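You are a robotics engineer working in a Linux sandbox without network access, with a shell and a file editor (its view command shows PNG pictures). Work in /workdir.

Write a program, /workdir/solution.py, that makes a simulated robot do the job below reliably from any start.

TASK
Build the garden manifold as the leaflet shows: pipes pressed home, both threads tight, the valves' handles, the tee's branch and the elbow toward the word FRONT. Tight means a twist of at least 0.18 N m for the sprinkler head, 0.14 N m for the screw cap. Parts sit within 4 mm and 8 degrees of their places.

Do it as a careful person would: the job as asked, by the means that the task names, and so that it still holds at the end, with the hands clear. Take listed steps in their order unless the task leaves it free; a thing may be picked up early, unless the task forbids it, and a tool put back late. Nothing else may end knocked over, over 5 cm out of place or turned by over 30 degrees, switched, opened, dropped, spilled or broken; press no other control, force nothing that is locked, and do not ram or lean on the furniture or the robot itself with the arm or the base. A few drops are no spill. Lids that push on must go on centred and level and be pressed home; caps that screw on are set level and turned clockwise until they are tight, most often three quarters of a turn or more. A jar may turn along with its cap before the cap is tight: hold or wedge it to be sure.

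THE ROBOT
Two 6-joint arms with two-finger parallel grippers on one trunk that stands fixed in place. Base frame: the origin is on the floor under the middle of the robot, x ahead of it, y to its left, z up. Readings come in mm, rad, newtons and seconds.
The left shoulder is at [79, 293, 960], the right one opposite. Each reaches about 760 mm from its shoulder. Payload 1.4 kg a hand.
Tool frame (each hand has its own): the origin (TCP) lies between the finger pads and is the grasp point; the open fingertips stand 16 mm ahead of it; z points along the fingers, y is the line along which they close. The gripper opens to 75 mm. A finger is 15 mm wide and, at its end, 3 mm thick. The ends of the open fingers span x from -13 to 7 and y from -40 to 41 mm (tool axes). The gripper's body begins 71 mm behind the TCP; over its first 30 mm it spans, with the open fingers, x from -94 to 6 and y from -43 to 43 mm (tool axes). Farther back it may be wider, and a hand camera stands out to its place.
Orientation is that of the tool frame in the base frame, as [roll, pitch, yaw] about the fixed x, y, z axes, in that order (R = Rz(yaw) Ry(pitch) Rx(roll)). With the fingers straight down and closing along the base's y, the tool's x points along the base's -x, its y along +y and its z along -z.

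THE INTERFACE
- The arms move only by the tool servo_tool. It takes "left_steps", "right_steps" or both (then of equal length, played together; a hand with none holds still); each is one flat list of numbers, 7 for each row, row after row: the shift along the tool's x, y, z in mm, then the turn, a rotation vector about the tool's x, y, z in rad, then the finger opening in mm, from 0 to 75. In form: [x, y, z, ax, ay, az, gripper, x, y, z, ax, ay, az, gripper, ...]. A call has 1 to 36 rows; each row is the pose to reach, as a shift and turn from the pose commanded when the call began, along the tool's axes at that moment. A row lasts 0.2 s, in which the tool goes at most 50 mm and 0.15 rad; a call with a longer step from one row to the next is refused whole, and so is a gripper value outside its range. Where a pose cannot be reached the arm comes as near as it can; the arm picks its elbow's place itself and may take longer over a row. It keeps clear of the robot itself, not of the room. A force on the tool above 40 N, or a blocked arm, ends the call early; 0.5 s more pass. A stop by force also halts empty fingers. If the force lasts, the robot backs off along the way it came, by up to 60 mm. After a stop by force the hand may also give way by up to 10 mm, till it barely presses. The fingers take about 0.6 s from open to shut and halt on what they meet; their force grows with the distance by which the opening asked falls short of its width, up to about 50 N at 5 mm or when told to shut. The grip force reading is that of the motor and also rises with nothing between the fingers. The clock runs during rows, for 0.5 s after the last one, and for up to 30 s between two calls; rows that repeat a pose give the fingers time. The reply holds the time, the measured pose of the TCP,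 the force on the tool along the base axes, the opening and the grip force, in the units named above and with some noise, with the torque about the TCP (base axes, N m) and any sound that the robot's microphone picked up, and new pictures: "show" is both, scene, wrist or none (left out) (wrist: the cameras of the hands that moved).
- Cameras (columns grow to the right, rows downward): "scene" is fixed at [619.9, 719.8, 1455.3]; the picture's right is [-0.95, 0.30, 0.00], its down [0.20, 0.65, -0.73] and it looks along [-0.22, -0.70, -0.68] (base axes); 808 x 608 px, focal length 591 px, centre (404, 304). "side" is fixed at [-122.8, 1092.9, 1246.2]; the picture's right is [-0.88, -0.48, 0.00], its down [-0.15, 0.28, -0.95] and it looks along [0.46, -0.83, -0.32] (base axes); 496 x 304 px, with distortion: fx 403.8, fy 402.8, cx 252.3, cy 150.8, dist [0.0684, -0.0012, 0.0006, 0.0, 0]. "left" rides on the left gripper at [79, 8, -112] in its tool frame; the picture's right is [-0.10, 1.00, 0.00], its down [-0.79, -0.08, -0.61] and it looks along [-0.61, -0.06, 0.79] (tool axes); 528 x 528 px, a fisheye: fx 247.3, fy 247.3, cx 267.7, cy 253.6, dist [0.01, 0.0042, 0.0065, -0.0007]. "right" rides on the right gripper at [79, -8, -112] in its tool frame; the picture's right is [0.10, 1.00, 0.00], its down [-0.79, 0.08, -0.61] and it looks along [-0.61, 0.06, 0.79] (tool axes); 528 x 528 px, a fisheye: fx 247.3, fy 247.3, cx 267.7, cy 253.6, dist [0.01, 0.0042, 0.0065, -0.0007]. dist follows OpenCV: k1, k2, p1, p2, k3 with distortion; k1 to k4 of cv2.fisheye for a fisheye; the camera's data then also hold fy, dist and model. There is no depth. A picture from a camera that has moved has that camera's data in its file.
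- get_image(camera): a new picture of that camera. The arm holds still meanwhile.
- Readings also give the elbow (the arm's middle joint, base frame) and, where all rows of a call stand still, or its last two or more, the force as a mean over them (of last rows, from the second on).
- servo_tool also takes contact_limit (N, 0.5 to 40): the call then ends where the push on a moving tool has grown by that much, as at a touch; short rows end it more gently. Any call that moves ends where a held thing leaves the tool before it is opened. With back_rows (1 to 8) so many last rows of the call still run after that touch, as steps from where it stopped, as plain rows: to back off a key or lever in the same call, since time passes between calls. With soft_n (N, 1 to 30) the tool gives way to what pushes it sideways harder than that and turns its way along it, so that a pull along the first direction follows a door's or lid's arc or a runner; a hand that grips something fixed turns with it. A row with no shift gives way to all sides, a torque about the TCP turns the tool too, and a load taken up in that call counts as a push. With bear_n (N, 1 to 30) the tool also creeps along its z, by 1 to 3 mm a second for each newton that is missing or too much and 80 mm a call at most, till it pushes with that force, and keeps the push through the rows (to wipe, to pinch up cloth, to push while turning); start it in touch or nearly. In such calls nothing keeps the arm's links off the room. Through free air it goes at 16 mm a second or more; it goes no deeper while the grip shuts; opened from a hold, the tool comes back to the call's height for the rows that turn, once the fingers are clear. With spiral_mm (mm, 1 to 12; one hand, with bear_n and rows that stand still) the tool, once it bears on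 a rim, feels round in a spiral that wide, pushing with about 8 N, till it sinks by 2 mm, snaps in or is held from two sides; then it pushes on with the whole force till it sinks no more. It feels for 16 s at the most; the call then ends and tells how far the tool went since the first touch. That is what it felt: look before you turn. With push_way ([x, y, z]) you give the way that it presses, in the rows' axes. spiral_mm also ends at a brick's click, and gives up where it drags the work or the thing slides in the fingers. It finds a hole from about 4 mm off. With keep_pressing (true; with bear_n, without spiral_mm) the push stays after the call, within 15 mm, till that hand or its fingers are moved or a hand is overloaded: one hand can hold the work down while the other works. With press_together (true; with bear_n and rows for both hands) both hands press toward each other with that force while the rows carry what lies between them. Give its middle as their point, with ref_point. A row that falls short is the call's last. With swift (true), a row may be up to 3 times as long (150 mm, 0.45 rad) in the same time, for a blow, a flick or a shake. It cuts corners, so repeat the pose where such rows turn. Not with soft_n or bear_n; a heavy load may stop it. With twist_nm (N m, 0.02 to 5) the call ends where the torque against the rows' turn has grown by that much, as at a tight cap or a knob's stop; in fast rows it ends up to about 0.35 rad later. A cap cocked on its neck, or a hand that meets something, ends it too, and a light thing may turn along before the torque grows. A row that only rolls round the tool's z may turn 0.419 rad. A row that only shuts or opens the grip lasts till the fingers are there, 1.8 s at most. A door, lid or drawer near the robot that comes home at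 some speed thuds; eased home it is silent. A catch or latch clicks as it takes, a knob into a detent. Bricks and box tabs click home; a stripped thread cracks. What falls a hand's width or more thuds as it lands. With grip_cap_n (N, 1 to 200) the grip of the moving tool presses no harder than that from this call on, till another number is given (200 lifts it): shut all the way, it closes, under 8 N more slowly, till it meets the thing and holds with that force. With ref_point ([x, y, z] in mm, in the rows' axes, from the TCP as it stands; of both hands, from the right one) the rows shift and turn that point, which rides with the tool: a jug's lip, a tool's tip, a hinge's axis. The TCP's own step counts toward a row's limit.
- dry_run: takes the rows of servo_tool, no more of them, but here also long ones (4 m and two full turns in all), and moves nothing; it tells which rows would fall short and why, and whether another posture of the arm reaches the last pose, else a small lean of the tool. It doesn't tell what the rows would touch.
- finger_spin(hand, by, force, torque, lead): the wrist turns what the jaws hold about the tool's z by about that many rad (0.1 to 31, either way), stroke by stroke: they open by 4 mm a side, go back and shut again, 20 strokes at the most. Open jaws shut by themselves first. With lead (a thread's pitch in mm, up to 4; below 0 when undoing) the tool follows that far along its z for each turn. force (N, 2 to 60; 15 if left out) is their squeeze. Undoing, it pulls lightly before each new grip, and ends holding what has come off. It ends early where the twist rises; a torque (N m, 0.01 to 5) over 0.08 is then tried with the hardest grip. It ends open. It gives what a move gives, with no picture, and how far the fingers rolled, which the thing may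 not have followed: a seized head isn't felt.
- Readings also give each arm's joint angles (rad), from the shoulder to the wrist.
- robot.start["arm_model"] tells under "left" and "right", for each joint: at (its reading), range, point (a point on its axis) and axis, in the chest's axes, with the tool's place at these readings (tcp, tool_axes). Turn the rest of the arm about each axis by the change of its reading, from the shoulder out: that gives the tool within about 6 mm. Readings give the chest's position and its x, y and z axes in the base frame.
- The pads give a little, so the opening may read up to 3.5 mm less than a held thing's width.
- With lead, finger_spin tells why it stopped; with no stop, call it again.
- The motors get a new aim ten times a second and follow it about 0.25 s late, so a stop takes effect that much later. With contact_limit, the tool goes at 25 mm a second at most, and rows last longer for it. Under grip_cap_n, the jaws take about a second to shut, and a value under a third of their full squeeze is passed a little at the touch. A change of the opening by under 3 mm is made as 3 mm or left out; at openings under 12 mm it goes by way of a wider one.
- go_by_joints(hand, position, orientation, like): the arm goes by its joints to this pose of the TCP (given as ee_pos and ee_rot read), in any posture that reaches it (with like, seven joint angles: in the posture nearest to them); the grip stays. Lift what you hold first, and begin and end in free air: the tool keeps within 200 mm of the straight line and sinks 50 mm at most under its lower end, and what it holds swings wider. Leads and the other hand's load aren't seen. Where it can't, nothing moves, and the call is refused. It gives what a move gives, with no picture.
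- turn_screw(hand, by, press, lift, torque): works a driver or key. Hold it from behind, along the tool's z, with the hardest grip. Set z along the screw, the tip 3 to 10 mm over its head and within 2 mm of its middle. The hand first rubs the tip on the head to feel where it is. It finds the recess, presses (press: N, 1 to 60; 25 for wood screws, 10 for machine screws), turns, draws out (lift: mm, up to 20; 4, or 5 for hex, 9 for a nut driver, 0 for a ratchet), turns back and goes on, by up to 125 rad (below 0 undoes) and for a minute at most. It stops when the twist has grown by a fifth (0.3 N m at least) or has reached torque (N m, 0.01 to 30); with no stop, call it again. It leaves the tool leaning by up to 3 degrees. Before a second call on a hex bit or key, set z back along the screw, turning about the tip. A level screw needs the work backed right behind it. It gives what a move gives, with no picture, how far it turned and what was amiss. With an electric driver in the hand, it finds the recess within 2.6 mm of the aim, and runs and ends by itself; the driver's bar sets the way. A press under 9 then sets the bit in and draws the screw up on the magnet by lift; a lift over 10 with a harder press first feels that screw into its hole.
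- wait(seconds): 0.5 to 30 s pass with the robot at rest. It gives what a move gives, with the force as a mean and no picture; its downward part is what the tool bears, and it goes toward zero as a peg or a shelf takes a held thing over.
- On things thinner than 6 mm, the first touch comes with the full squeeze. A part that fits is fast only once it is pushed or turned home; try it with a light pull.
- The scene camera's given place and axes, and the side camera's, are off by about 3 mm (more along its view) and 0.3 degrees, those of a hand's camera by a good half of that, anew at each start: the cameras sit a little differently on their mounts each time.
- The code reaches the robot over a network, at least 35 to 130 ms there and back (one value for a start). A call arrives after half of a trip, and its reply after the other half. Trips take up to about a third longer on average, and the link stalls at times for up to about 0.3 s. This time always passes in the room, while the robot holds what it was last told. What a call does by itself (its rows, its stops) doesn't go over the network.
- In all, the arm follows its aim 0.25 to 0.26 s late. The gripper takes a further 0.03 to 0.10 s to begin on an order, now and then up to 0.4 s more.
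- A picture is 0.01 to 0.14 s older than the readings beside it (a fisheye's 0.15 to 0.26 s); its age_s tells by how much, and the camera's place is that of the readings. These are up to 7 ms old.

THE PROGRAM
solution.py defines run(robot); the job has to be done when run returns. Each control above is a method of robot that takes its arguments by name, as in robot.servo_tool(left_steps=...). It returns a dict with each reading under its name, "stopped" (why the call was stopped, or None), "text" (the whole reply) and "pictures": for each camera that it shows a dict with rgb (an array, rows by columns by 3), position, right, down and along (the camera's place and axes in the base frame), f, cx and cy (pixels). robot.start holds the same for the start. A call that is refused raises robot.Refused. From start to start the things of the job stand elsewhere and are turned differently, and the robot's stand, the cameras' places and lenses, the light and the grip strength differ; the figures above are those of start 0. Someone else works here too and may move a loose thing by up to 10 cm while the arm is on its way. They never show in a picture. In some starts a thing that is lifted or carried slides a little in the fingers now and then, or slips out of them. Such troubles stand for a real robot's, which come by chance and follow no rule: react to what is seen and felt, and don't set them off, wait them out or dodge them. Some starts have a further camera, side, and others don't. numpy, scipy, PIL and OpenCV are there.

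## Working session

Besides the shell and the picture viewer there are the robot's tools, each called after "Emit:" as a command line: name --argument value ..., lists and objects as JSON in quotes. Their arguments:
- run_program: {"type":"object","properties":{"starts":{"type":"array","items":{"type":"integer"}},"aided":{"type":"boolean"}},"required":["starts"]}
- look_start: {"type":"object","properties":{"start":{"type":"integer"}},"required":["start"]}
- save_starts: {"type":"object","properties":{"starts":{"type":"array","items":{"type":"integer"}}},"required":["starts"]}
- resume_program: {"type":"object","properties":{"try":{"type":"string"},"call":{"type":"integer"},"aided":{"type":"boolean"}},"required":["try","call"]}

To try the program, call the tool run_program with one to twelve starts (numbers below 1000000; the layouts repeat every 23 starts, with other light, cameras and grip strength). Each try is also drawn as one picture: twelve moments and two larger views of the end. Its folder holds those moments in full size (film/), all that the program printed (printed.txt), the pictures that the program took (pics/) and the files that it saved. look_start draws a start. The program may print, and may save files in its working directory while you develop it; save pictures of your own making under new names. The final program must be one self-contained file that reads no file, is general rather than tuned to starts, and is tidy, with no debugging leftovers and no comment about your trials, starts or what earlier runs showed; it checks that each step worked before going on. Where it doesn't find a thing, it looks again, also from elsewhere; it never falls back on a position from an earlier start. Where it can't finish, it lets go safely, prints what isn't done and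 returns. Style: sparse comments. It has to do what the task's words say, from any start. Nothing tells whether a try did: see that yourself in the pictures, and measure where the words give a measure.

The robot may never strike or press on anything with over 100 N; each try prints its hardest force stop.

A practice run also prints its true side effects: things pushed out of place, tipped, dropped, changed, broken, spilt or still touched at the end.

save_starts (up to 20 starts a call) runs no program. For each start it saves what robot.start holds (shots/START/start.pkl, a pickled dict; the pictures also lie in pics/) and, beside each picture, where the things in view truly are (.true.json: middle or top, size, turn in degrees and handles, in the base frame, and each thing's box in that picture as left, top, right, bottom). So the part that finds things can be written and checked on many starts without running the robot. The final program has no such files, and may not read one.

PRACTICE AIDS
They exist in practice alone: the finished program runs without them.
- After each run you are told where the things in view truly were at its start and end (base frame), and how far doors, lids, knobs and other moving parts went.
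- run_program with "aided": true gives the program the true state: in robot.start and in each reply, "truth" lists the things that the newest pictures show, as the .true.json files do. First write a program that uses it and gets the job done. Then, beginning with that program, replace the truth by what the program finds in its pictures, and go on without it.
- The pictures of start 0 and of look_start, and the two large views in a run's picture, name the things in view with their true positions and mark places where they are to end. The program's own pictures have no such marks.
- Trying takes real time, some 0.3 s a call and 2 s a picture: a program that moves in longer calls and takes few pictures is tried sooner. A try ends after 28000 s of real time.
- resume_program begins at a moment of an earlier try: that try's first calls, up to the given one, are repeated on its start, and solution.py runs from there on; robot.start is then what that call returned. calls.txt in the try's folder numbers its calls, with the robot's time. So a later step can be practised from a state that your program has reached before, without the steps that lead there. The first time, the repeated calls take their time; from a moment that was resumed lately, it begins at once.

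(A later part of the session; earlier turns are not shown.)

View /workdir/v/a.png

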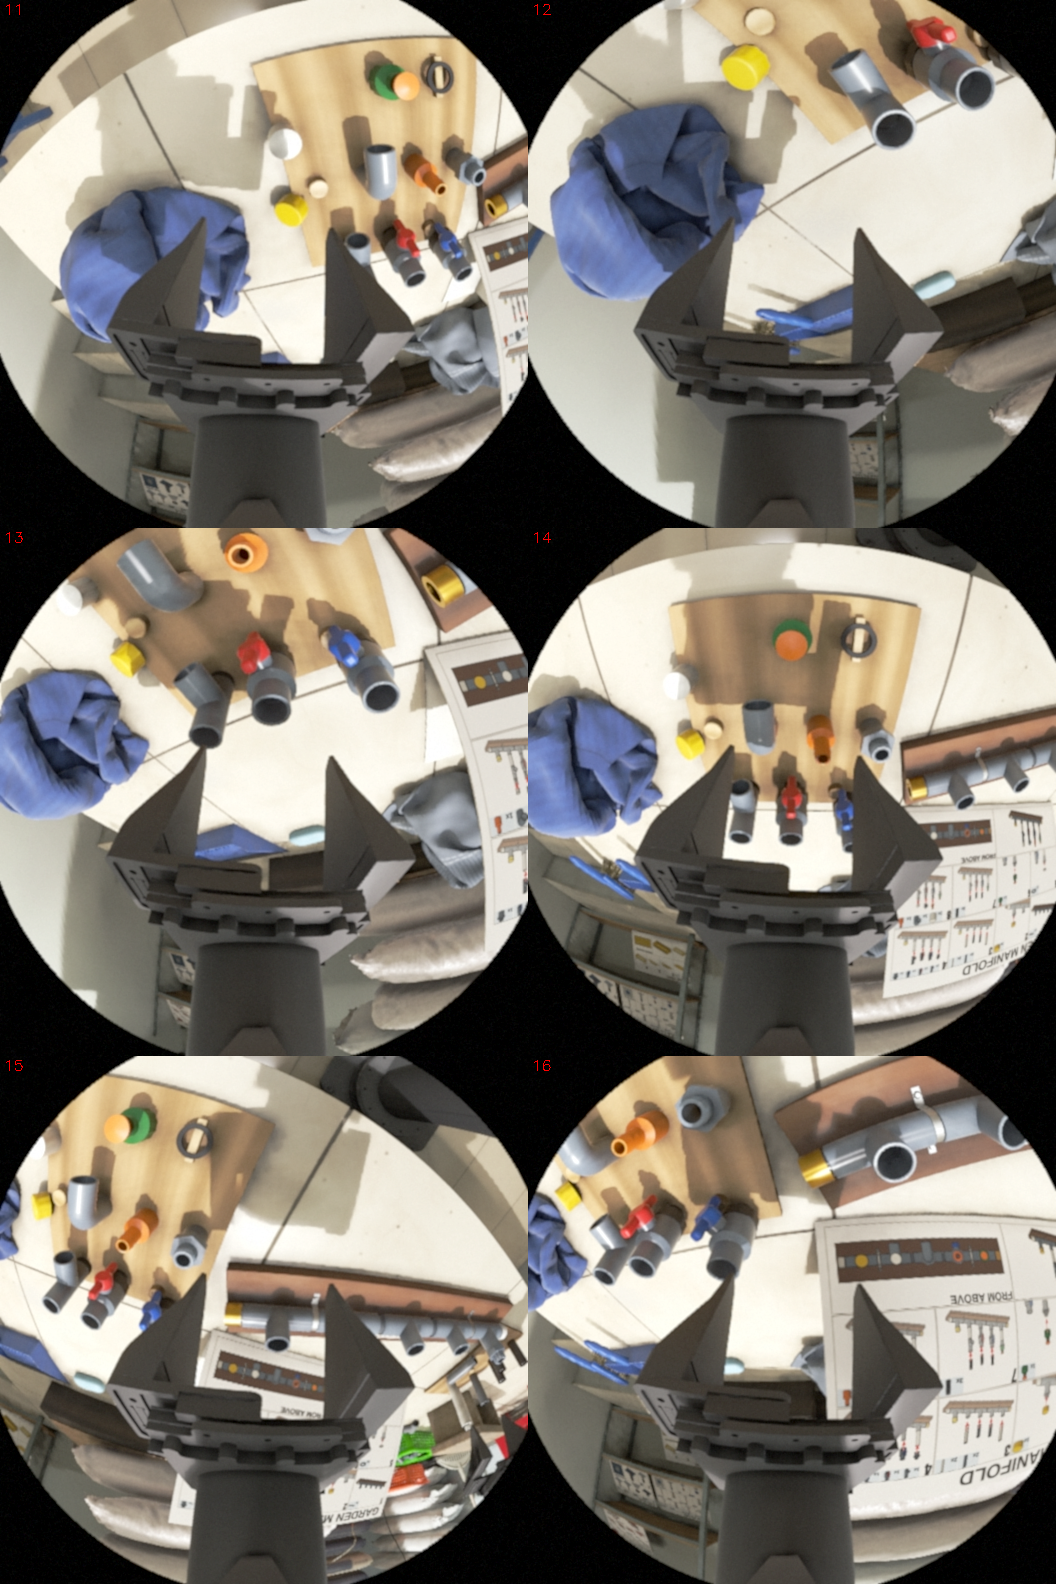

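```bash
cd /workdir && wc -l src/* && cat mk.sh go.sh && cat src/p_hands.py
```

```text
    91 src/a_geometry.py
   147 src/b_shapes.py
    90 src/bb_parts.py
    65 src/c_camera.py
    88 src/cc_colour.py
    76 src/d_outline.py
    54 src/e_kinematics.py
    72 src/f_match.py
   133 src/g_world.py
   238 src/h_arm.py
    64 src/i_clear.py
   114 src/j_grips.py
   354 src/k_find.py
    66 src/l_paths.py
   250 src/m_cell.py
   176 src/n_routes.py
    58 src/o_joints.py
   198 src/p_hands.py
   334 src/q_fit.py
   234 src/r_job.py
  2902 total
#!/bin/bash
# mk.sh experiment.py : solution.py = src + experiment
cat src/*.py > solution.py; for f in "$@"; do echo >> solution.py; echo >> solution.py; cat $f >> solution.py; done
python -c "import ast;ast.parse(open('solution.py').read())"
#!/bin/bash
# go.sh [run call] [extra.py..]: traced solution.py, resumed if run and call are given
if [[ "$1" =~ ^[0-9] ]]; then echo "RESUME=('/workdir/runs/$1',$2)" > v/resume.py; shift 2; else echo "RESUME=()" > v/resume.py; fi
./mk.sh harness.py v/resume.py "$@" trace.py


# ---------------------------------------------------------------- taking, carrying and setting down

# a thing that is expected counts as seen from a sureness of SURE on, any other from PLAIN on
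SURE, PLAIN = 0.1, 0.18
SLIDE = spread((0.7, 0.3, 0.7), (0.7, 2, 0.7))


class Hands(Cell):
    """Moves one part at a time, watching it with the hands' cameras."""

    def sureness(self, body, *views):
        return sureness(body, views, self.world.bodies)

    def move(self, arm, *poses, **options):
        if not arm.go(*poses, **options) or arm.strained():
            raise Trouble('the %s hand has met something' % arm.hand)

    def close_in(self, arm, aim, tolerance):
        """Goes to a pose that is worked out anew after each look."""
        for attempt in range(3):
            if norm(offset(arm.T, aim())[:3]) > tolerance + 0.3 * attempt:
                self.move(arm, aim(), pace=12, look=True)

    def in_hand(self, arm, part, covariance):
        """A covariance about the TCP as one of the held part."""
        A = about(-apply(inverse(arm.T), part.T[:3, 3]))
        return A @ covariance @ A.T

    def reach_for(self, arm, part, grip, opening):
        """Brings the open fingers round the part."""
        self.trying = [(arm, part.T @ grip)]
        self.travel(arm, part.T @ grip @ pose([0, 0, -BACK]), opening, look=True)
        if missing(part, [arm.view], self.world.bodies):
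            if not part.holder:
                self.disown(part)
            raise Trouble('the %s is not where it was' % part.name)
        self.just_found = []
        self.move(arm, part.T @ grip @ pose([0, 0, -12]), pace=12, look=True)
        self.close_in(arm, lambda: part.T @ grip, 1.2)

    def pinch(self, arm, part, width):
        arm.hold(0, rows=1)
        arm.hold()
        if not -2.1 < arm.gap - width < 2.5:
            self.let_go(arm, width + PLAY)
            if not part.holder:
                self.mislay(part)
            raise Trouble('the fingers missed the ' + part.name)
        arm.width = arm.gap

    def grasp(self, arm, part, grip, width):
        """Shuts the fingers on the part, which centres it between them."""
        miss = offset(inverse(arm.T) @ part.T @ grip, np.eye(4))
        self.pinch(arm, part, width)
        part.T = arm.T @ nudged(np.eye(4), miss * [1, 0, 1, 0, 1, 0]) @ inverse(grip)
        self.world.put(part, part.T, self.in_hand(arm, part, spread((1, 0.7, 1), (1.5, 2, 1.5))), arm)

    def grab(self, part, station, side, k, g):
        arm, width, grip = self.arms[side], station.grips.widths[g], station.grips.tools[g]
        self.world.put(part, station.poses[k], about_middle(part, AT_REST), part.holder)
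        if part.name == 'washer':
            # it is so thin that its height is felt, by the fingertips on the top below it
            self.reach_for(arm, part, shifted(grip, 4 * UP), width + PLAY)
            arm.touch(shifted(part.T @ grip, -2 * UP), force=3)
            arm.relax()
            part.T = shifted(part.T, (arm.T - part.T @ grip)[2, 3] * UP)
            arm.touch(shifted(arm.T, -UP), force=2)
        else:
            self.reach_for(arm, part, grip, width + station.play[side, k, g])
        self.grasp(arm, part, grip, width)

    def take(self, part, station, side, k, g):
        self.grab(part, station, side, k, g)
        arm = part.holder
        arm.go(shifted(arm.T, LIFT * UP), pace=10)
        self.watch(arm)
        if part.name == 'washer' and self.sureness(part, arm.view) < SURE / 2:
            self.mislay(part)
            raise Trouble('the washer has not come along')

    def mislay(self, part):
        self.last_seen[part] = part.centre
        self.ghosts += [part] * isinstance(part.holder, Body)
        self.world.forget(part)

    def disown(self, part):
        """Gives a part up; if it has only just been found, that was some other thing."""
        if part in self.just_found:
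            self.decoys.append(copy(part))
            self.world.forget(part)
        else:
            self.mislay(part)

    def watch(self, arm):
        """Makes sure how the part sits between the fingers, where it may have slid; returns whether it is seen."""
        part = self.held(arm)
        sinking = np.r_[arm.T[2, :3], 0, 0, 0]
        self.world.doubt(part, self.in_hand(arm, part, SLIDE + 2 * np.outer(sinking, sinking)))
        expected = inverse(arm.T) @ part.T
        arm.look()
        if arm.slipped():
            self.mislay(part)
            raise Trouble('the %s has slipped from the fingers' % part.name)
        views = self.second_look(arm)
        score, body = self.likeliest(arm, part, expected, views)
        if score > max(1.3 * self.sureness(part, *views) + 0.06 / len(views) ** 2, SURE) and apart(body, part) > 3:
            self.world.put(part, body.T, self.in_hand(arm, body, 2 * SLIDE), arm)
            arm.look()
            views = self.second_look(arm)
        return not missing(part, views, self.world.bodies)

    def likeliest(self, arm, part, expected, views):
        """The best of all the ways in which the part could be between the fingers, with its score."""
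        angles = np.radians(np.arange(-90, 91, 6))
        poses = arm.T @ turn(1, angles) @ expected
        shifts = np.array([(x, 0, z) for x in range(-24, 25, 2) for z in range(-24, 25, 2)]) @ arm.T[:3, :3].T
        scores = sum(templates_of(part.name).scores(Clues(view, []), poses, np.array([shifts] * len(poses))) for view in views)
        # things slide downward rather than any other way
        odds = 0.003 * norm(shifts) + 0.008 * norm(shifts + np.outer(np.maximum(-shifts[:, 2], 0), UP))
        scores = scores * (1 - 0.3 * np.abs(angles)[:, None]) * (1 - odds)
        others, pads = [body for body in self.world.bodies if body is not part], carried(arm.T, finger_balls(arm.gap) - [0, 0, 4, 0])
        options = [(-np.inf, part)]
        for k in np.argsort(-scores.max(1))[:4]:
            best = scores[k].argmax()
            body = Body(part.name, part.shape, shifted(poses[k], shifts[best]))
            refine(body, views, others, spread(1.5, 3))
            if abs(clearance(pads, [body])) < 2.5 and all(overlap(body, other) < 0.05 for other in others):
                options.append((sureness(body, views, others) - 0.1 * abs(angles[k]) - odds[best], body))
        return max(options, key=lambda option: option[0])

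    def let_go(self, arm, opening, back=BACK):
        """Opens the fingers and draws them back."""
        if norm(arm.force) > 6:
            arm.relax()
        arm.hold(min(opening, OPEN), rows=1)
        if back:
            ends = shifted(arm.T @ pose(-np.outer((1, 0.7, 0.4, 0), back * UP)), 3 * UP)
            try:
                arm.go(ends[np.argmax(arm.joints(ends)[1] > 0.03)], pace=12, look=True)
            except NoWay:
                arm.look()

    def set_down(self, part, station, side, k, g):
        arm = self.arms[side]

        def aim(height):
            return shifted(station.poses[k], height * UP) @ inverse(part.T) @ arm.T

        self.trying = [(arm, aim(0))]
        self.travel(arm, aim(LIFT))
        self.watch(arm)
        arm.go(aim(6), pace=12, look=True)
        arm.touch(aim(-3))
        self.world.put(part, station.poses[k], about_middle(part, AT_REST))
        self.let_go(arm, arm.gap + station.play[side, k, g])

    def put_away(self, arm):
        """Sets what the hand has on a free spot, and looks for it there anew."""
        part, side = self.held(arm), self.arms.index(arm)
        stations = resting_stations(self, Grips(part))
        while part.holder:
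            station = min(stations, key=lambda station: station.best[side, -1] + station.extra, default=None)
            if station is None or np.isinf(station.best[side, -1]):
                self.lay_down(arm)
            elif station.check(*station.choose(side, -1)):
                self.set_down(part, station, *station.choose(side, -1))
        self.mislay(part)
        before = part.T
        if not self.search([part], around(part.centre, 60)) and part.name == 'elbow' and part.T[:3, 0] @ before[:3, 0] < -0.8:
            self.swap_ends(part)

    def swap_ends(self, elbow):
        """The elbow's two ends look alike, but only one of them takes a pipe."""
        swap = pose([0, -40, 40], [[-1, 0, 0], [0, 0, 1], [0, 1, 0]])
        self.world.put(elbow, elbow.T @ swap, spread(1, 1.5), elbow.holder)

    def lay_down(self, arm):
        """Lets go of the part as low over the table as the grip allows, however it comes to lie."""
        part, obstacles, options = self.held(arm), self.in_way_of(arm), []
        local, load = inverse(arm.T) @ part.T, self.load(arm, arm.gap + PLAY)
        for spot, swing, tilt in product(self.spots, (-0.5, 0, 0.5), np.arange(-0.3, 1.4, 0.15)):
            T = leaning(bearing(arm, spot) + swing, tilt)
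            T = shifted(T, spot - apply(T @ local, part.shape.centre))
            T = shifted(T, (1 + TABLE_Z - (carried(T, load) @ [0, 0, 1, -1]).min()) * UP)
            q, margin = arm.joints(np.array([T, shifted(T, LIFT * UP), T @ pose([0, 0, -BACK])]))
            body = Body(part.name, part.shape, T @ local)
            if margin.min() > 0.08 and clearance(carried(T, load), obstacles, -np.inf) > 15 and room(arm, q, load, obstacles)[1:].min() > 10:
                options.append((body.centre[2] + 10 * np.exp((self.table[0, 0] + 45 - spot[0]) / 30), T))
        if not options:
            raise Trouble('no way to set down the ' + part.name)
        T = min(options, key=lambda option: option[0])[1]
        self.travel(arm, shifted(T, LIFT * UP))
        arm.go(shifted(T, 6 * UP), pace=12)
        arm.touch(shifted(T, -2 * UP))
        self.mislay(part)
        self.let_go(arm, arm.gap + PLAY)
```

```bash
cd /workdir && cat src/r_job.py
```

```text
# ---------------------------------------------------------------- the job

FIRST_OUTLET = (OUTLETS[0], 0, 0)


class Job(Fitter):

    def __init__(self, robot):
        super().__init__(robot)
        self.goals, self.berths, tops = [], [], {}
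        for name, outlet in LEAFLET:
            self.goals.append(Goal(self.header, name, outlet, tops.get(outlet)))
            if name != 'washer':
                tops[outlet] = self.goals[-1]

    def berth(self):
        """A pose for the header, close to where it stands, in which both hands get at the sprinkler's outlet."""
        header, skin = self.header, kind_of('header').skin
        x, y, yaw = (a.ravel() for a in np.meshgrid(*[np.arange(-36, 37, 9)] * 2, np.radians(np.arange(-20, 21, 5))))
        poses = shifted(header.T @ turn(2, yaw), np.c_[x, y, 0 * x])
        reach = np.max([norm(apply(poses, [FIRST_OUTLET])[:, 0, :2] - shoulder(hand)[:2]) for hand in SIDES], 0)
        costs = np.maximum(reach, 665) + 0.15 * np.hypot(x, y) + 45 * np.abs(yaw) + 15 * (x ** 2 + y ** 2 + yaw ** 2 > 0)
        obstacles = self.obstacles(header)

        def gaps(T):
            hull = carried(T, skin)
            return np.array([min(hull[:, 0].min() - self.table[0, 0], 20)]
                            + [min(clearance(hull, [body], -np.inf), 24 if body in self.parts else 10) for body in obstacles])

        # it hinges in the fingers, so it may follow the outlet with only half of the turn
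        lagging = poses @ pose(FIRST_OUTLET) @ turn(2, -yaw / 2) @ inverse(pose(FIRST_OUTLET))
        spare, near = gaps(header.T) - 1, np.maximum(np.hypot(x, y), norm((lagging - header.T)[:, :3, 3])) < 40
        return next(poses[k] for k in np.argsort(costs) if near[k] and (gaps(poses[k]) > spare).all())

    def draw_header(self, berth):
        """Slides the header there by the first outlet."""
        header, grips = self.header, Grips(self.header)
        if norm(apply(berth - header.T, FIRST_OUTLET)) < 15:
            return
        stations = [Station(self, grips, T[None]) for T in (header.T, berth)]
        cost, (side, _, g) = cheapest(stations)
        if np.isinf(cost):
            return
        arm, grip, width = self.arms[side], grips.tools[g], grips.widths[g]
        self.reach_for(arm, header, grip, width + PLAY)
        self.pinch(arm, header, width)
        aim = berth @ inverse(header.T) @ arm.T
        try:
            for force in (0, 2, 4, 6, 9, 12):
                way = (aim - arm.T)[:3, 3] * [1, 1, 0]
                if norm(way) > 5 and not arm.touch(aim, pull=force * unit(way), pace=5):
                    break
        finally:
            self.world.put(header, shifted(berth, (arm.T - aim)[:3, 3] * [1, 1, 0]), spread((3, 3, 0.3), (0.15, 0.15, 4)))
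            arm.relax()
            self.let_go(arm, width + PLAY)
        self.find_header()

    def advance(self, goal):
        """Takes a part that suits the goal one step nearer to it."""
        if self.berths:
            return self.draw_header(self.berths.pop())
        for arm in self.arms:
            if self.held(arm) and self.held(arm).name != goal.name:
                self.put_away(arm)
        parts = [part for part in self.parts if isinstance(part.holder, Arm)]
        parts = parts or [part for part in self.loose() if part.name == goal.name]
        if not parts:
            return self.fell_in(goal) or self.seek(goal.name)
        (_, route), part = min(((plan(self, part, goal), part) for part in parts), key=lambda option: option[0][0])
        if not route:
            if part in self.just_found:
                self.disown(part)
            elif not part.holder:
                if goal.troubles % 2 and self.make_room(part):
                    return
                self.mislay(part)
            raise Trouble('no way to bring the %s to its place' % goal.name)
        station, (side, k, grip) = route[0]
        if not part.holder:
            self.take(part, station, side, k, grip)
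        elif station.work:
            (self.hook_on if goal.name == 'washer' else self.enter)(goal, part, side, k)
        else:
            self.set_down(part, station, side, k, grip)

    def make_room(self, part):
        """Takes away a neighbour that may be in the way of taking this part."""
        for other in sorted(self.loose(), key=lambda other: norm(other.centre - part.centre))[1:]:
            if norm(other.centre - part.centre) < 130:
                start = start_station(self, Grips(other))
                cost, choice = cheapest([start])
                if np.isfinite(cost):
                    self.take(other, start, *choice)
                    return True

    def fell_in(self, goal):
        """Whether a part that got lost over its place has dropped into it."""
        for part, point in list(self.last_seen.items()):
            if part.name == goal.name and part not in self.world.bodies and norm(point - goal.seat()[:3, 3]) < 100:
                goal.part, goal.snapped = part, False
                self.world.put(part, goal.seat(), spread(0.5, (0.5, 0.5, 5)), goal.parent)
                self.inspect(goal.outlet)
                if part in self.world.bodies and part.sureness > PLAIN:
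                    return True
                self.mislay(part)
                goal.part, self.last_seen[part] = None, point

    def seek(self, name):
        """Looks for a missing part where it was last seen, or else by its board, and then all over the table."""
        parts = [part for part in self.parts if part.name == name and part not in self.world.bodies]
        areas = [around(self.last_seen[part], 135) for part in parts if part in self.last_seen] or [self.home_area(name)]
        (x0, y0), (x1, y1) = self.table
        areas += [np.array([[x0, y], [x1, y + (y1 - y0) / 3]]) for y in np.linspace(y0, y1, 4)[:3]]
        for area in areas:
            lost = self.search(parts, area)
            self.just_found = [part for part in parts if part not in lost]
            if self.just_found:
                return
        self.decoys, self.slant = [], 0.2 - 1.5 * np.clip(self.slant, -0.4, 0.4)
        raise Lost('the %s was not found' % name)

    def recover(self, goal):
        """After a mishap, frees the hands from the manifold and makes sure where things are."""
        touched = goal.part is not None
        for arm in self.arms:
            part = self.held(arm)
            touched |= norm(apply(inverse(self.header.T), arm.T[:3, 3]) / (330, 150, 350)) < 1
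            if part and arm.slipped():
                self.mislay(part)
            elif part and part is goal.part:
                with suppress(Trouble):
                    self.leave(goal)
            elif arm.strained() or (part and norm(goal.miss(part)) < 20):
                with suppress(NoWay):
                    arm.go(shifted(arm.T @ pose([0, 0, 0 if part else -BACK]), 20 * UP), pace=6)
            if not self.held(arm) and arm.opening < 35:
                arm.hold(45, rows=1)
        self.park_both()
        if touched or self.header not in self.world.bodies:
            self.find_header()
            self.inspect(goal.outlet)
        for arm in self.arms:
            if self.held(arm) and goal.troubles % 2 == 0:
                self.put_away(arm)

    def inspect(self, outlet):
        """Looks from two sides at what stands on an outlet; the goals that are not met are open again."""
        goals = [goal for goal in self.goals if goal.outlet == outlet and goal.part in self.world.bodies
                 and isinstance(goal.part.holder, Body)]
        if not goals:
            return
        self.world.doubt(self.header, NUDGE)
        views = self.look_at([(goals[-1].part.T[:3, 3] - 15 * UP, swing, 0.6, 170) for swing in (-0.5, 0.5)])
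        seen = False
        for goal in goals[::-1]:
            seen |= goal.snapped
            if not seen or HOLDS[goal.name][0] == 1:
                seen = self.find_fitted(goal, views) or seen
            if not seen:
                self.mislay(goal.part)
            goal.done = goal.done and seen and abs(goal.askew(goal.part)) < ASKEW + 2 * DEG

    def install(self, goal):
        mishap, self.failed = False, []
        for _ in range(60):
            try:
                if mishap:
                    mishap = False
                    self.recover(goal)
                if goal.parent not in self.world.bodies:
                    return
                if goal.part not in self.world.bodies:
                    goal.part = None
                    self.advance(goal)
                    continue
                {'screw cap': self.screw_tight, 'sprinkler head': self.screw_tight,
                 'washer': self.seat_washer}.get(goal.name, self.press_home)(goal)
                goal.done = True
                return
            except Trouble as trouble:
                mishap, goal.troubles = True, goal.troubles + (3 if isinstance(trouble, Lost) else 1)
                self.failed, self.trying = self.failed + self.trying, []
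                if goal.troubles > 11:
                    raise
        raise Trouble('the %s does not get to its place' % goal.name)

    def survey(self):
        self.find_boards()
        for names in (PIPES, FITTINGS):
            self.search([part for part in self.parts if part.name in names], self.home_area(names[0]))
        self.find_header()
        for part in self.loose():
            if overlap(part, self.header) > 0.1:
                self.world.forget(part)
        for name in sorted({part.name for part in self.parts if part not in self.world.bodies}):
            with suppress(Trouble):
                self.seek(name)
        self.berths = [self.berth()] * 2

    def open_goals(self):
        return [goal for goal in self.goals if not goal.done]

    def build(self):
        for _ in range(6):
            while self.open_goals():
                self.install(self.open_goals()[0])
            for outlet in range(len(OUTLETS)):
                self.inspect(outlet)
            if not self.open_goals():
                return
        raise Trouble('the parts do not stay in their places')

    def withdraw(self):
        """Sets down what a hand still has, and takes both hands away."""
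        for arm in self.arms:
            if self.held(arm):
                with suppress(Trouble):
                    self.put_away(arm)
        self.park_both()


def run(robot):
    job = Job(robot)
    for steps in ((job.survey, job.build), (job.withdraw,)):
        try:
            for step in steps:
                step()
        except (Trouble, robot.Refused) as trouble:
            print('Stopped: %s.' % trouble)
    if job.open_goals():
        print('Not done: %s.' % ', '.join(goal.name for goal in job.open_goals()))
```

```bash
cd /workdir && cat src/q_fit.py
```

```text
# ---------------------------------------------------------------- putting a part in its place and making it fast

NUDGE = spread((1.2, 1.2, 0.05), (0.15, 0.15, 0.3))
ASIDE = np.stack(np.meshgrid(*[np.arange(-4, 4.1, 0.25)] * 2), -1)
GUIDED = spread((0.6, 0.6, 99), (1, 1, 999))
TIGHT, ASKEW = 0.3, 3.5 * DEG


class Fitter(Hands):

    def review(self, arm, goal, untouched=True):
        """Looks at the part and at the header, both of which a touch may have shifted."""
        self.world.doubt(self.header, NUDGE)
        seen = self.watch(arm)
        views = [arm.view] + [eye.view for eye in self.arms if eye is self.watcher]
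        if self.sureness(self.header, *views) < SURE / 2 > self.sureness(goal.parent, *views):
            self.mislay(self.header)
            raise Trouble('the header is not where it was')
        # once touched, a loose part below may hang on this one till that is lowered again
        if untouched and goal.below and missing(goal.parent, views, self.world.bodies):
            raise Trouble('the %s is not seen in its place' % goal.parent.name)
        if not seen:
            raise Trouble('the %s is not seen between the fingers' % self.held(arm).name)

    def review_guided(self, goal):
        """The same where the part is on its way down its place."""
        part = goal.part
        self.world.doubt(self.header, NUDGE)
        self.world.doubt(part, self.in_hand(part.holder, part, SLIDE))
        self.world.measure(part, goal.on_axis(part), self.world.sensitivity(goal.parent), GUIDED)
        part.holder.look()
        self.second_look(part.holder)

    def enter(self, goal, part, side, k):
        """Taps the part onto its mouth, each time where the mouth is then likeliest to be, till it goes in."""
        arm = self.arms[side]

        def aim(height, aside=(0, 0)):
            return shifted(goal.seat() @ SPINS[k], [*aside, goal.depth + height]) @ inverse(part.T) @ arm.T

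        self.trying = [(arm, aim(-goal.depth))]
        self.travel(arm, aim(HOVER), look=True)
        self.stand_by(arm, part, goal.parent)
        creep, belief = np.zeros(2), (1 + dot(ASIDE, ASIDE) / 1.5) ** -2
        for attempt in range(8):
            self.review(arm, goal, untouched=not attempt)
            self.move(arm, aim(8), pace=6, look=True)
            self.second_look(arm)
            for _ in range(3):
                aside = ASIDE.reshape(-1, 2)[cv2.GaussianBlur(belief, (0, 0), 2.5).argmax()]
                for _ in range(3):
                    arm.go(shifted(arm.T, 4 * UP), aim(12, aside - creep), aim(3.5, aside - creep), pace=4)
                    over = goal.miss(part)[:2]
                    creep += 0.6 * np.clip(over - aside, -2, 2)
                    if norm(over - aside) < 0.7:
                        break
                arm.touch(shifted(arm.T, -(goal.miss(part)[2] + 4.5) * UP))
                *landed, height = goal.miss(part)
                if height > 4 and arm.strained():
                    raise Trouble('the %s hand has met something' % arm.hand)
                if height > 4:
                    # it has met the mouth early, so it has slid down in the fingers
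                    self.world.put(part, shifted(part.T, -height * UP), self.in_hand(arm, part, 4 * SLIDE), arm)
                    break
                for again in (False, True):
                    if height > -3 and not (again and arm.force[2] > 2.5):
                        arm.touch(shifted(arm.T, -UP), force=4)
                        height = goal.height(part)
                if height < -3 and norm(goal.miss(part)[:2]) < 4.5:
                    goal.part, goal.snapped, arm.sounds = part, False, ''
                    return
                off = ASIDE - (2 * over + landed) / 3
                belief *= 1 - 0.75 * np.exp(-dot(off, off) / 0.8)
            self.move(arm, shifted(arm.T, 6 * UP), aim(12), pace=6)
        if part.name == 'elbow':
            self.swap_ends(part)
        raise Trouble('the %s does not go into its place' % part.name)

    def find_fitted(self, goal, views):
        """Finds how a fitted part is turned, or the washer caught; returns whether the part may be there."""
        part, riders = goal.part, [(body, body.T) for body in self.parts if body.holder is goal.part]
        others = [body for body in self.world.bodies if body is not part]
        poses = [part.T] + [goal.on_axis(part, -goal.depth)] * int(goal.miss(part)[2] > 2.5 - goal.depth)
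        if HOLDS[part.name][0] == 1:
            poses = [T @ spin for T in poses for spin in turn(2, np.radians(np.arange(0, 360, 8)))]
        if part.name == 'washer':
            leans = turn(2, np.arange(8) * np.pi / 4) @ turn(1, 18 * DEG)
            poses = [goal.seat(), goal.on_axis(part, 0), *goal.on_axis(part, -4) @ leans]
        # where the front is hidden all turns look alike, so the present one counts for more
        body = max((Body(part.name, part.shape, T) for T in poses), key=lambda body: evidence(body, views, others)[0]
                   - 8 * (abs(wrap(goal.askew(body) - goal.askew(part))) > DEG))
        refine(body, views, others, spread((0.7, 0.7, 1.5), (0.7, 0.7, 6)))
        part.sureness = sureness(body, views, others)
        if part.sureness > SURE / 2:
            self.world.put(part, goal.on_axis(body), spread(0.4, (0.5, 0.5, 2)), goal.parent)
            for rider, T in riders:
                self.world.put(rider, T, spread(0.4, (0.5, 0.5, 2)), part)
        return part.sureness > PLAIN if part.name == 'washer' else not missing(body, views, others)

    def leave(self, goal, height=None, back=BACK):
        """Lets go of the part, which stays on the manifold with its foot at this height."""
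        part = goal.part
        arm = part.holder
        arm.relax()
        self.world.put(part, goal.on_axis(part, height), spread((0.3, 0.3, 0.7), (0.5, 0.5, 5)), goal.parent)
        self.world.doubt(self.header, NUDGE)
        self.let_go(arm, arm.gap + PLAY, back)
        if back and not self.find_fitted(goal, self.second_look(arm)):
            raise Trouble('the %s is not seen in its place' % part.name)

    def back_out(self, goal, reason):
        part, goal.part = goal.part, None
        part.holder.go(shifted(part.holder.T, (25 - min(goal.miss(part)[2], 0)) * UP), pace=6)
        raise Trouble('the %s %s' % (part.name, reason))

    def sink(self, goal):
        """Lets the part slide down as far as it goes with little force; returns whether it has gone well in."""
        part, arm = goal.part, goal.part.holder
        for force in (0, 4, 8):
            arm.touch(goal.on_axis(part, -goal.depth) @ inverse(part.T) @ arm.T, force=force)
            if goal.miss(part)[2] < 3 - goal.depth or norm(goal.miss(part)[:2]) > 6:
                break
        self.review_guided(goal)
        if goal.miss(part)[2] > -4 or (goal.miss(part)[2] > -8 and norm(goal.miss(part)[:2]) > 2.5):
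            self.back_out(goal, 'sticks on its way in')
        return goal.miss(part)[2] < -8

    def turn_part(self, goal, angle, force=0.0, lift=0.0):
        part, arm = goal.part, goal.part.holder
        angles = np.linspace(0, angle, int(abs(angle) / 0.08) + 2)
        poses = goal.on_axis(part) @ turn(2, angles) @ inverse(part.T) @ arm.T
        return arm.touch(*([*shifted(poses, lift * UP), poses[-1]] if lift else poses[1:]), force=force, pace=20)

    def regrip(self, goal, angle):
        """Takes the part anew, in the best way to turn it by the angle and then press it."""
        part = goal.part
        if isinstance(part.holder, Arm):
            self.leave(goal, -goal.depth)
            angle = -goal.askew(part)
        grips, poses = Grips(part), part.T @ kind_of(part.name).alike[:HOLDS[part.name][0]]
        for share in (1, 0.5, 0.2):
            stations = [Station(self, grips, poses @ turn(2, turned), 0, work, tilts=(0, 100))
                        for turned, work in ((0, 0), (share * angle, 2))]
            cost, choice = cheapest(stations)
            if np.isfinite(cost):
                self.grab(part, stations[0], *choice)
                part.holder.sounds = ''
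                return
        raise Trouble('no way to take hold of the ' + part.name)

    def face_front(self, goal):
        for _ in range(10):
            angle = -goal.askew(goal.part)
            if abs(angle) < 2 * DEG:
                return
            if abs(angle) > 8 * DEG:
                if abs(self.free_turn(goal)) < 7 * DEG:
                    self.regrip(goal, angle)
                angle = self.free_turn(goal) or np.clip(angle, -7 * DEG, 7 * DEG)
            # resting on its stub, the elbow would take the valve below round with it
            self.turn_part(goal, angle, lift=8 * (goal.name == 'elbow' and abs(angle) > 4 * DEG))
            self.review_guided(goal)
        if abs(goal.askew(goal.part)) > 5 * DEG:
            raise Trouble('the %s does not turn to the front' % goal.name)

    def free_turn(self, goal):
        """How far the hand can turn the part toward the front as it holds it."""
        part, arm, angles = goal.part, goal.part.holder, np.linspace(0, -goal.askew(goal.part), 13)
        q, margin = arm.joints(goal.on_axis(part) @ turn(2, angles) @ inverse(part.T) @ arm.T)
        obstacles = [body for body in self.in_way_of(arm) if body is not part]
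        gaps = room(arm, q, np.vstack([finger_balls(arm.gap)[ROOTS], PALM, WRIST, CAMERA]), obstacles)
        free = (margin > min(margin[0] - 0.01, 0.05)) & (gaps > min(gaps[0] - 1, 4))
        return angles[np.cumprod(free).sum() - 1]

    def press(self, goal):
        """Presses harder and harder till the part is home; only a pipe that is nearly down gets the full force."""
        arm = goal.part.holder
        q, forces = arm.q, list(range(12, 41, 4))
        while True:
            goal.snapped |= 'snap' in arm.sounds
            left = goal.miss(goal.part)[2] + goal.depth
            if left < -12 and not goal.snapped:
                self.back_out(goal, 'has missed its place')
            if goal.home() or not forces or arm.stopped or (forces[0] > 16 and (left > 6 or goal.name not in PIPES)):
                return
            arm.pulse(q, forces.pop(0))

    def press_home(self, goal):
        part = goal.part
        for _ in range(4):
            if not isinstance(part.holder, Arm):
                if goal.home() and abs(goal.askew(part)) < ASKEW:
                    return
                self.regrip(goal, -goal.askew(part))
            if self.sink(goal):
                self.face_front(goal)
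                self.press(goal)
            self.leave(goal, -goal.depth if goal.home() else None)
        raise Trouble('the %s does not stay in its place' % goal.name)

    def hook_on(self, goal, part, side, k):
        """Lowers the washer, leaning, so that its free side goes over the thread."""
        arm = self.arms[side]

        def aim(height):
            return goal.over_mouth(height, 3, HOOK)[k] @ inverse(part.T) @ arm.T

        self.trying = [(arm, aim(0))]
        self.travel(arm, aim(HOVER + 5), look=True)
        self.stand_by(arm, part, goal.parent)
        self.review(arm, goal)
        self.move(arm, aim(14), pace=6, look=True)
        self.second_look(arm)
        self.close_in(arm, lambda: aim(11), 1.5)
        arm.touch(aim(2))
        goal.part = part

    def seat_washer(self, goal):
        """Draws the hooked washer against the thread, which centres it, and lets it drop."""
        part, arm = goal.part, goal.part.holder
        if not isinstance(arm, Arm):
            return
        k = round(goal.spin(part) / (2 * np.pi) * len(SPINS)) % len(SPINS)
        back = (goal.seat() @ SPINS[k])[:3, 1]

        def aim(height, lean):
            return goal.over_mouth(height, -2, lean)[k] @ inverse(part.T) @ arm.T

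        for strokes in [[(0, HOOK, 0), (-1, HOOK, 1.5), (-1, RELEASE, 1.5)]] + [[(-1, HOOK, 1.5), (-1, RELEASE, 1.5)]] * 2:
            for height, lean, force in strokes:
                if not arm.slipped():
                    arm.touch(aim(height, lean), force=force, pull=2 * back)
            if arm.slipped():
                # the thread has drawn it out of the fingers
                arm.go(shifted(arm.T, 10 * UP), aim(9, RELEASE), aim(1, RELEASE), pace=6)
                break
            arm.relax()
            if norm(goal.miss(part)[:2]) > 6 or not -8 < goal.miss(part)[2] < 1:
                self.back_out(goal, 'has not caught on the thread')
            arm.hold(arm.gap + 8, rows=1)
            arm.hold(0, rows=1)
            arm.hold()
            if arm.slipped():
                break
        else:
            self.back_out(goal, 'does not drop')
        # it may hang askew on the thread, so the shut fingers pat it down
        arm.touch(shifted(arm.T, 1.5 * back), shifted(arm.T, 1.5 * back - 7 * UP))
        arm.go(shifted(arm.T, 17 * UP), pace=6)
        self.leave(goal, -goal.depth)

    def screw_tight(self, goal):
        part, below = goal.part, goal.parent
        if isinstance(part.holder, Arm):
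            part.holder.touch(shifted(part.holder.T, -2 * UP), force=3)
            self.turn_part(goal, -0.2, 3)
            self.review_guided(goal)
            if goal.miss(part)[2] > -2.5:
                self.back_out(goal, 'has not caught on the thread')
            self.leave(goal)
        turns = Station(self, Grips(part), goal.seat() @ NOTCHES, 0, 0.3, tilts=(0, 100))
        if below is self.header:
            return self.tighten(goal, turns, *widest_sweep(turns.checked()))
        # the adaptor would turn along on its pipe, so the other hand holds it
        holds = Station(self, Grips(below), below.T @ kind_of(below.name).alike, 0, tilts=(90, 115))
        worth, sweep, hold = steadied_sweep(turns, holds)
        if np.isinf(worth):
            raise Trouble('no way to hold the %s and turn the %s' % (below.name, part.name))
        arm, width = self.arms[hold[0]], holds.grips.widths[hold[2]]
        self.reach_for(arm, below, inverse(below.T) @ holds.tool(*hold[1:]), width + holds.play[hold])
        self.pinch(arm, below, width)
        self.parked.add(arm)
        self.watcher = arm
        try:
            self.tighten(goal, turns, worth, sweep)
        finally:
            self.parked.discard(arm)
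            self.watcher = None
            self.let_go(arm, width + holds.play[hold])

    def tighten(self, goal, station, worth, sweep):
        """Turns the part clockwise, stroke by stroke, till two strokes in a row have ended on a high twist."""
        if np.isinf(worth):
            raise Trouble('no way to turn the ' + goal.name)
        part, (side, k, g, steps) = goal.part, sweep
        arm, grip, width = self.arms[side], station.grips.tools[g], station.grips.widths[g]
        free, tight = [0.06] * 3, 0

        def turned():
            return (k * NOTCH - goal.spin(part) + 1) % (2 * np.pi) - 1

        def rewind():
            self.world.put(part, goal.on_axis(part) @ turn(2, turned()), spread(0.5, (1, 1, 0.1)), goal.parent)

        def stroke(rise):
            rises = [rise]
            while turned() < steps * NOTCH - 0.05 and len(rises) < 30:
                if not self.turn_part(goal, -min(0.1 if rises[-1] > 0.12 else 0.35, steps * NOTCH - turned()), 3):
                    break
                rises.append(arm.torque[2] - np.median(free))
                # a weak grip slips before the full twist is reached
                if rises[-1] > TIGHT or (len(rises) > 4 and min(rises[-4:]) > 0.7 * TIGHT):
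                    return True, rises[-1]
                free.extend([arm.torque[2]] * int(rises[-1] < 0.12))
            return False, rises[-1]

        def leeway(count, way):
            return min(count, arm.within_reach(arm.joints(part.T @ NOTCHES[way * np.arange(1, count + 2)] @ grip)[0]) - 1)

        # the hand sets to in the middle of its sweep, from where the robot can tell how far it gets either way
        k -= steps // 2
        rewind()
        self.reach_for(arm, part, grip, width + PLAY)
        back, ahead = leeway(steps // 2, 1), leeway(steps - steps // 2, -1)
        k, steps, rise = k + back, back + ahead, 0.0
        if steps < 2:
            raise Trouble('no room to turn the ' + part.name)
        for _ in range(int(10 * np.pi / (steps * NOTCH)) + 2):
            self.grasp(arm, part, grip, width)
            firm, rise = stroke(rise)
            tight = (tight + 1) * firm
            self.leave(goal, back=BACK * (tight > 1))
            if tight > 1:
                if goal.miss(part)[2] > 3 - goal.depth:
                    raise Trouble('the %s jams before it is down' % part.name)
                return
            self.move(arm, shifted(arm.T, 4 * UP))
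            way = shifted(part.T, 4 * UP) @ turn(2, np.linspace(0, turned(), steps + 1)) @ grip
            rewind()
            self.move(arm, *way[1:], look=True)
            self.close_in(arm, lambda: part.T @ grip, 1.8)
        raise Trouble('the %s does not get tight' % part.name)
```

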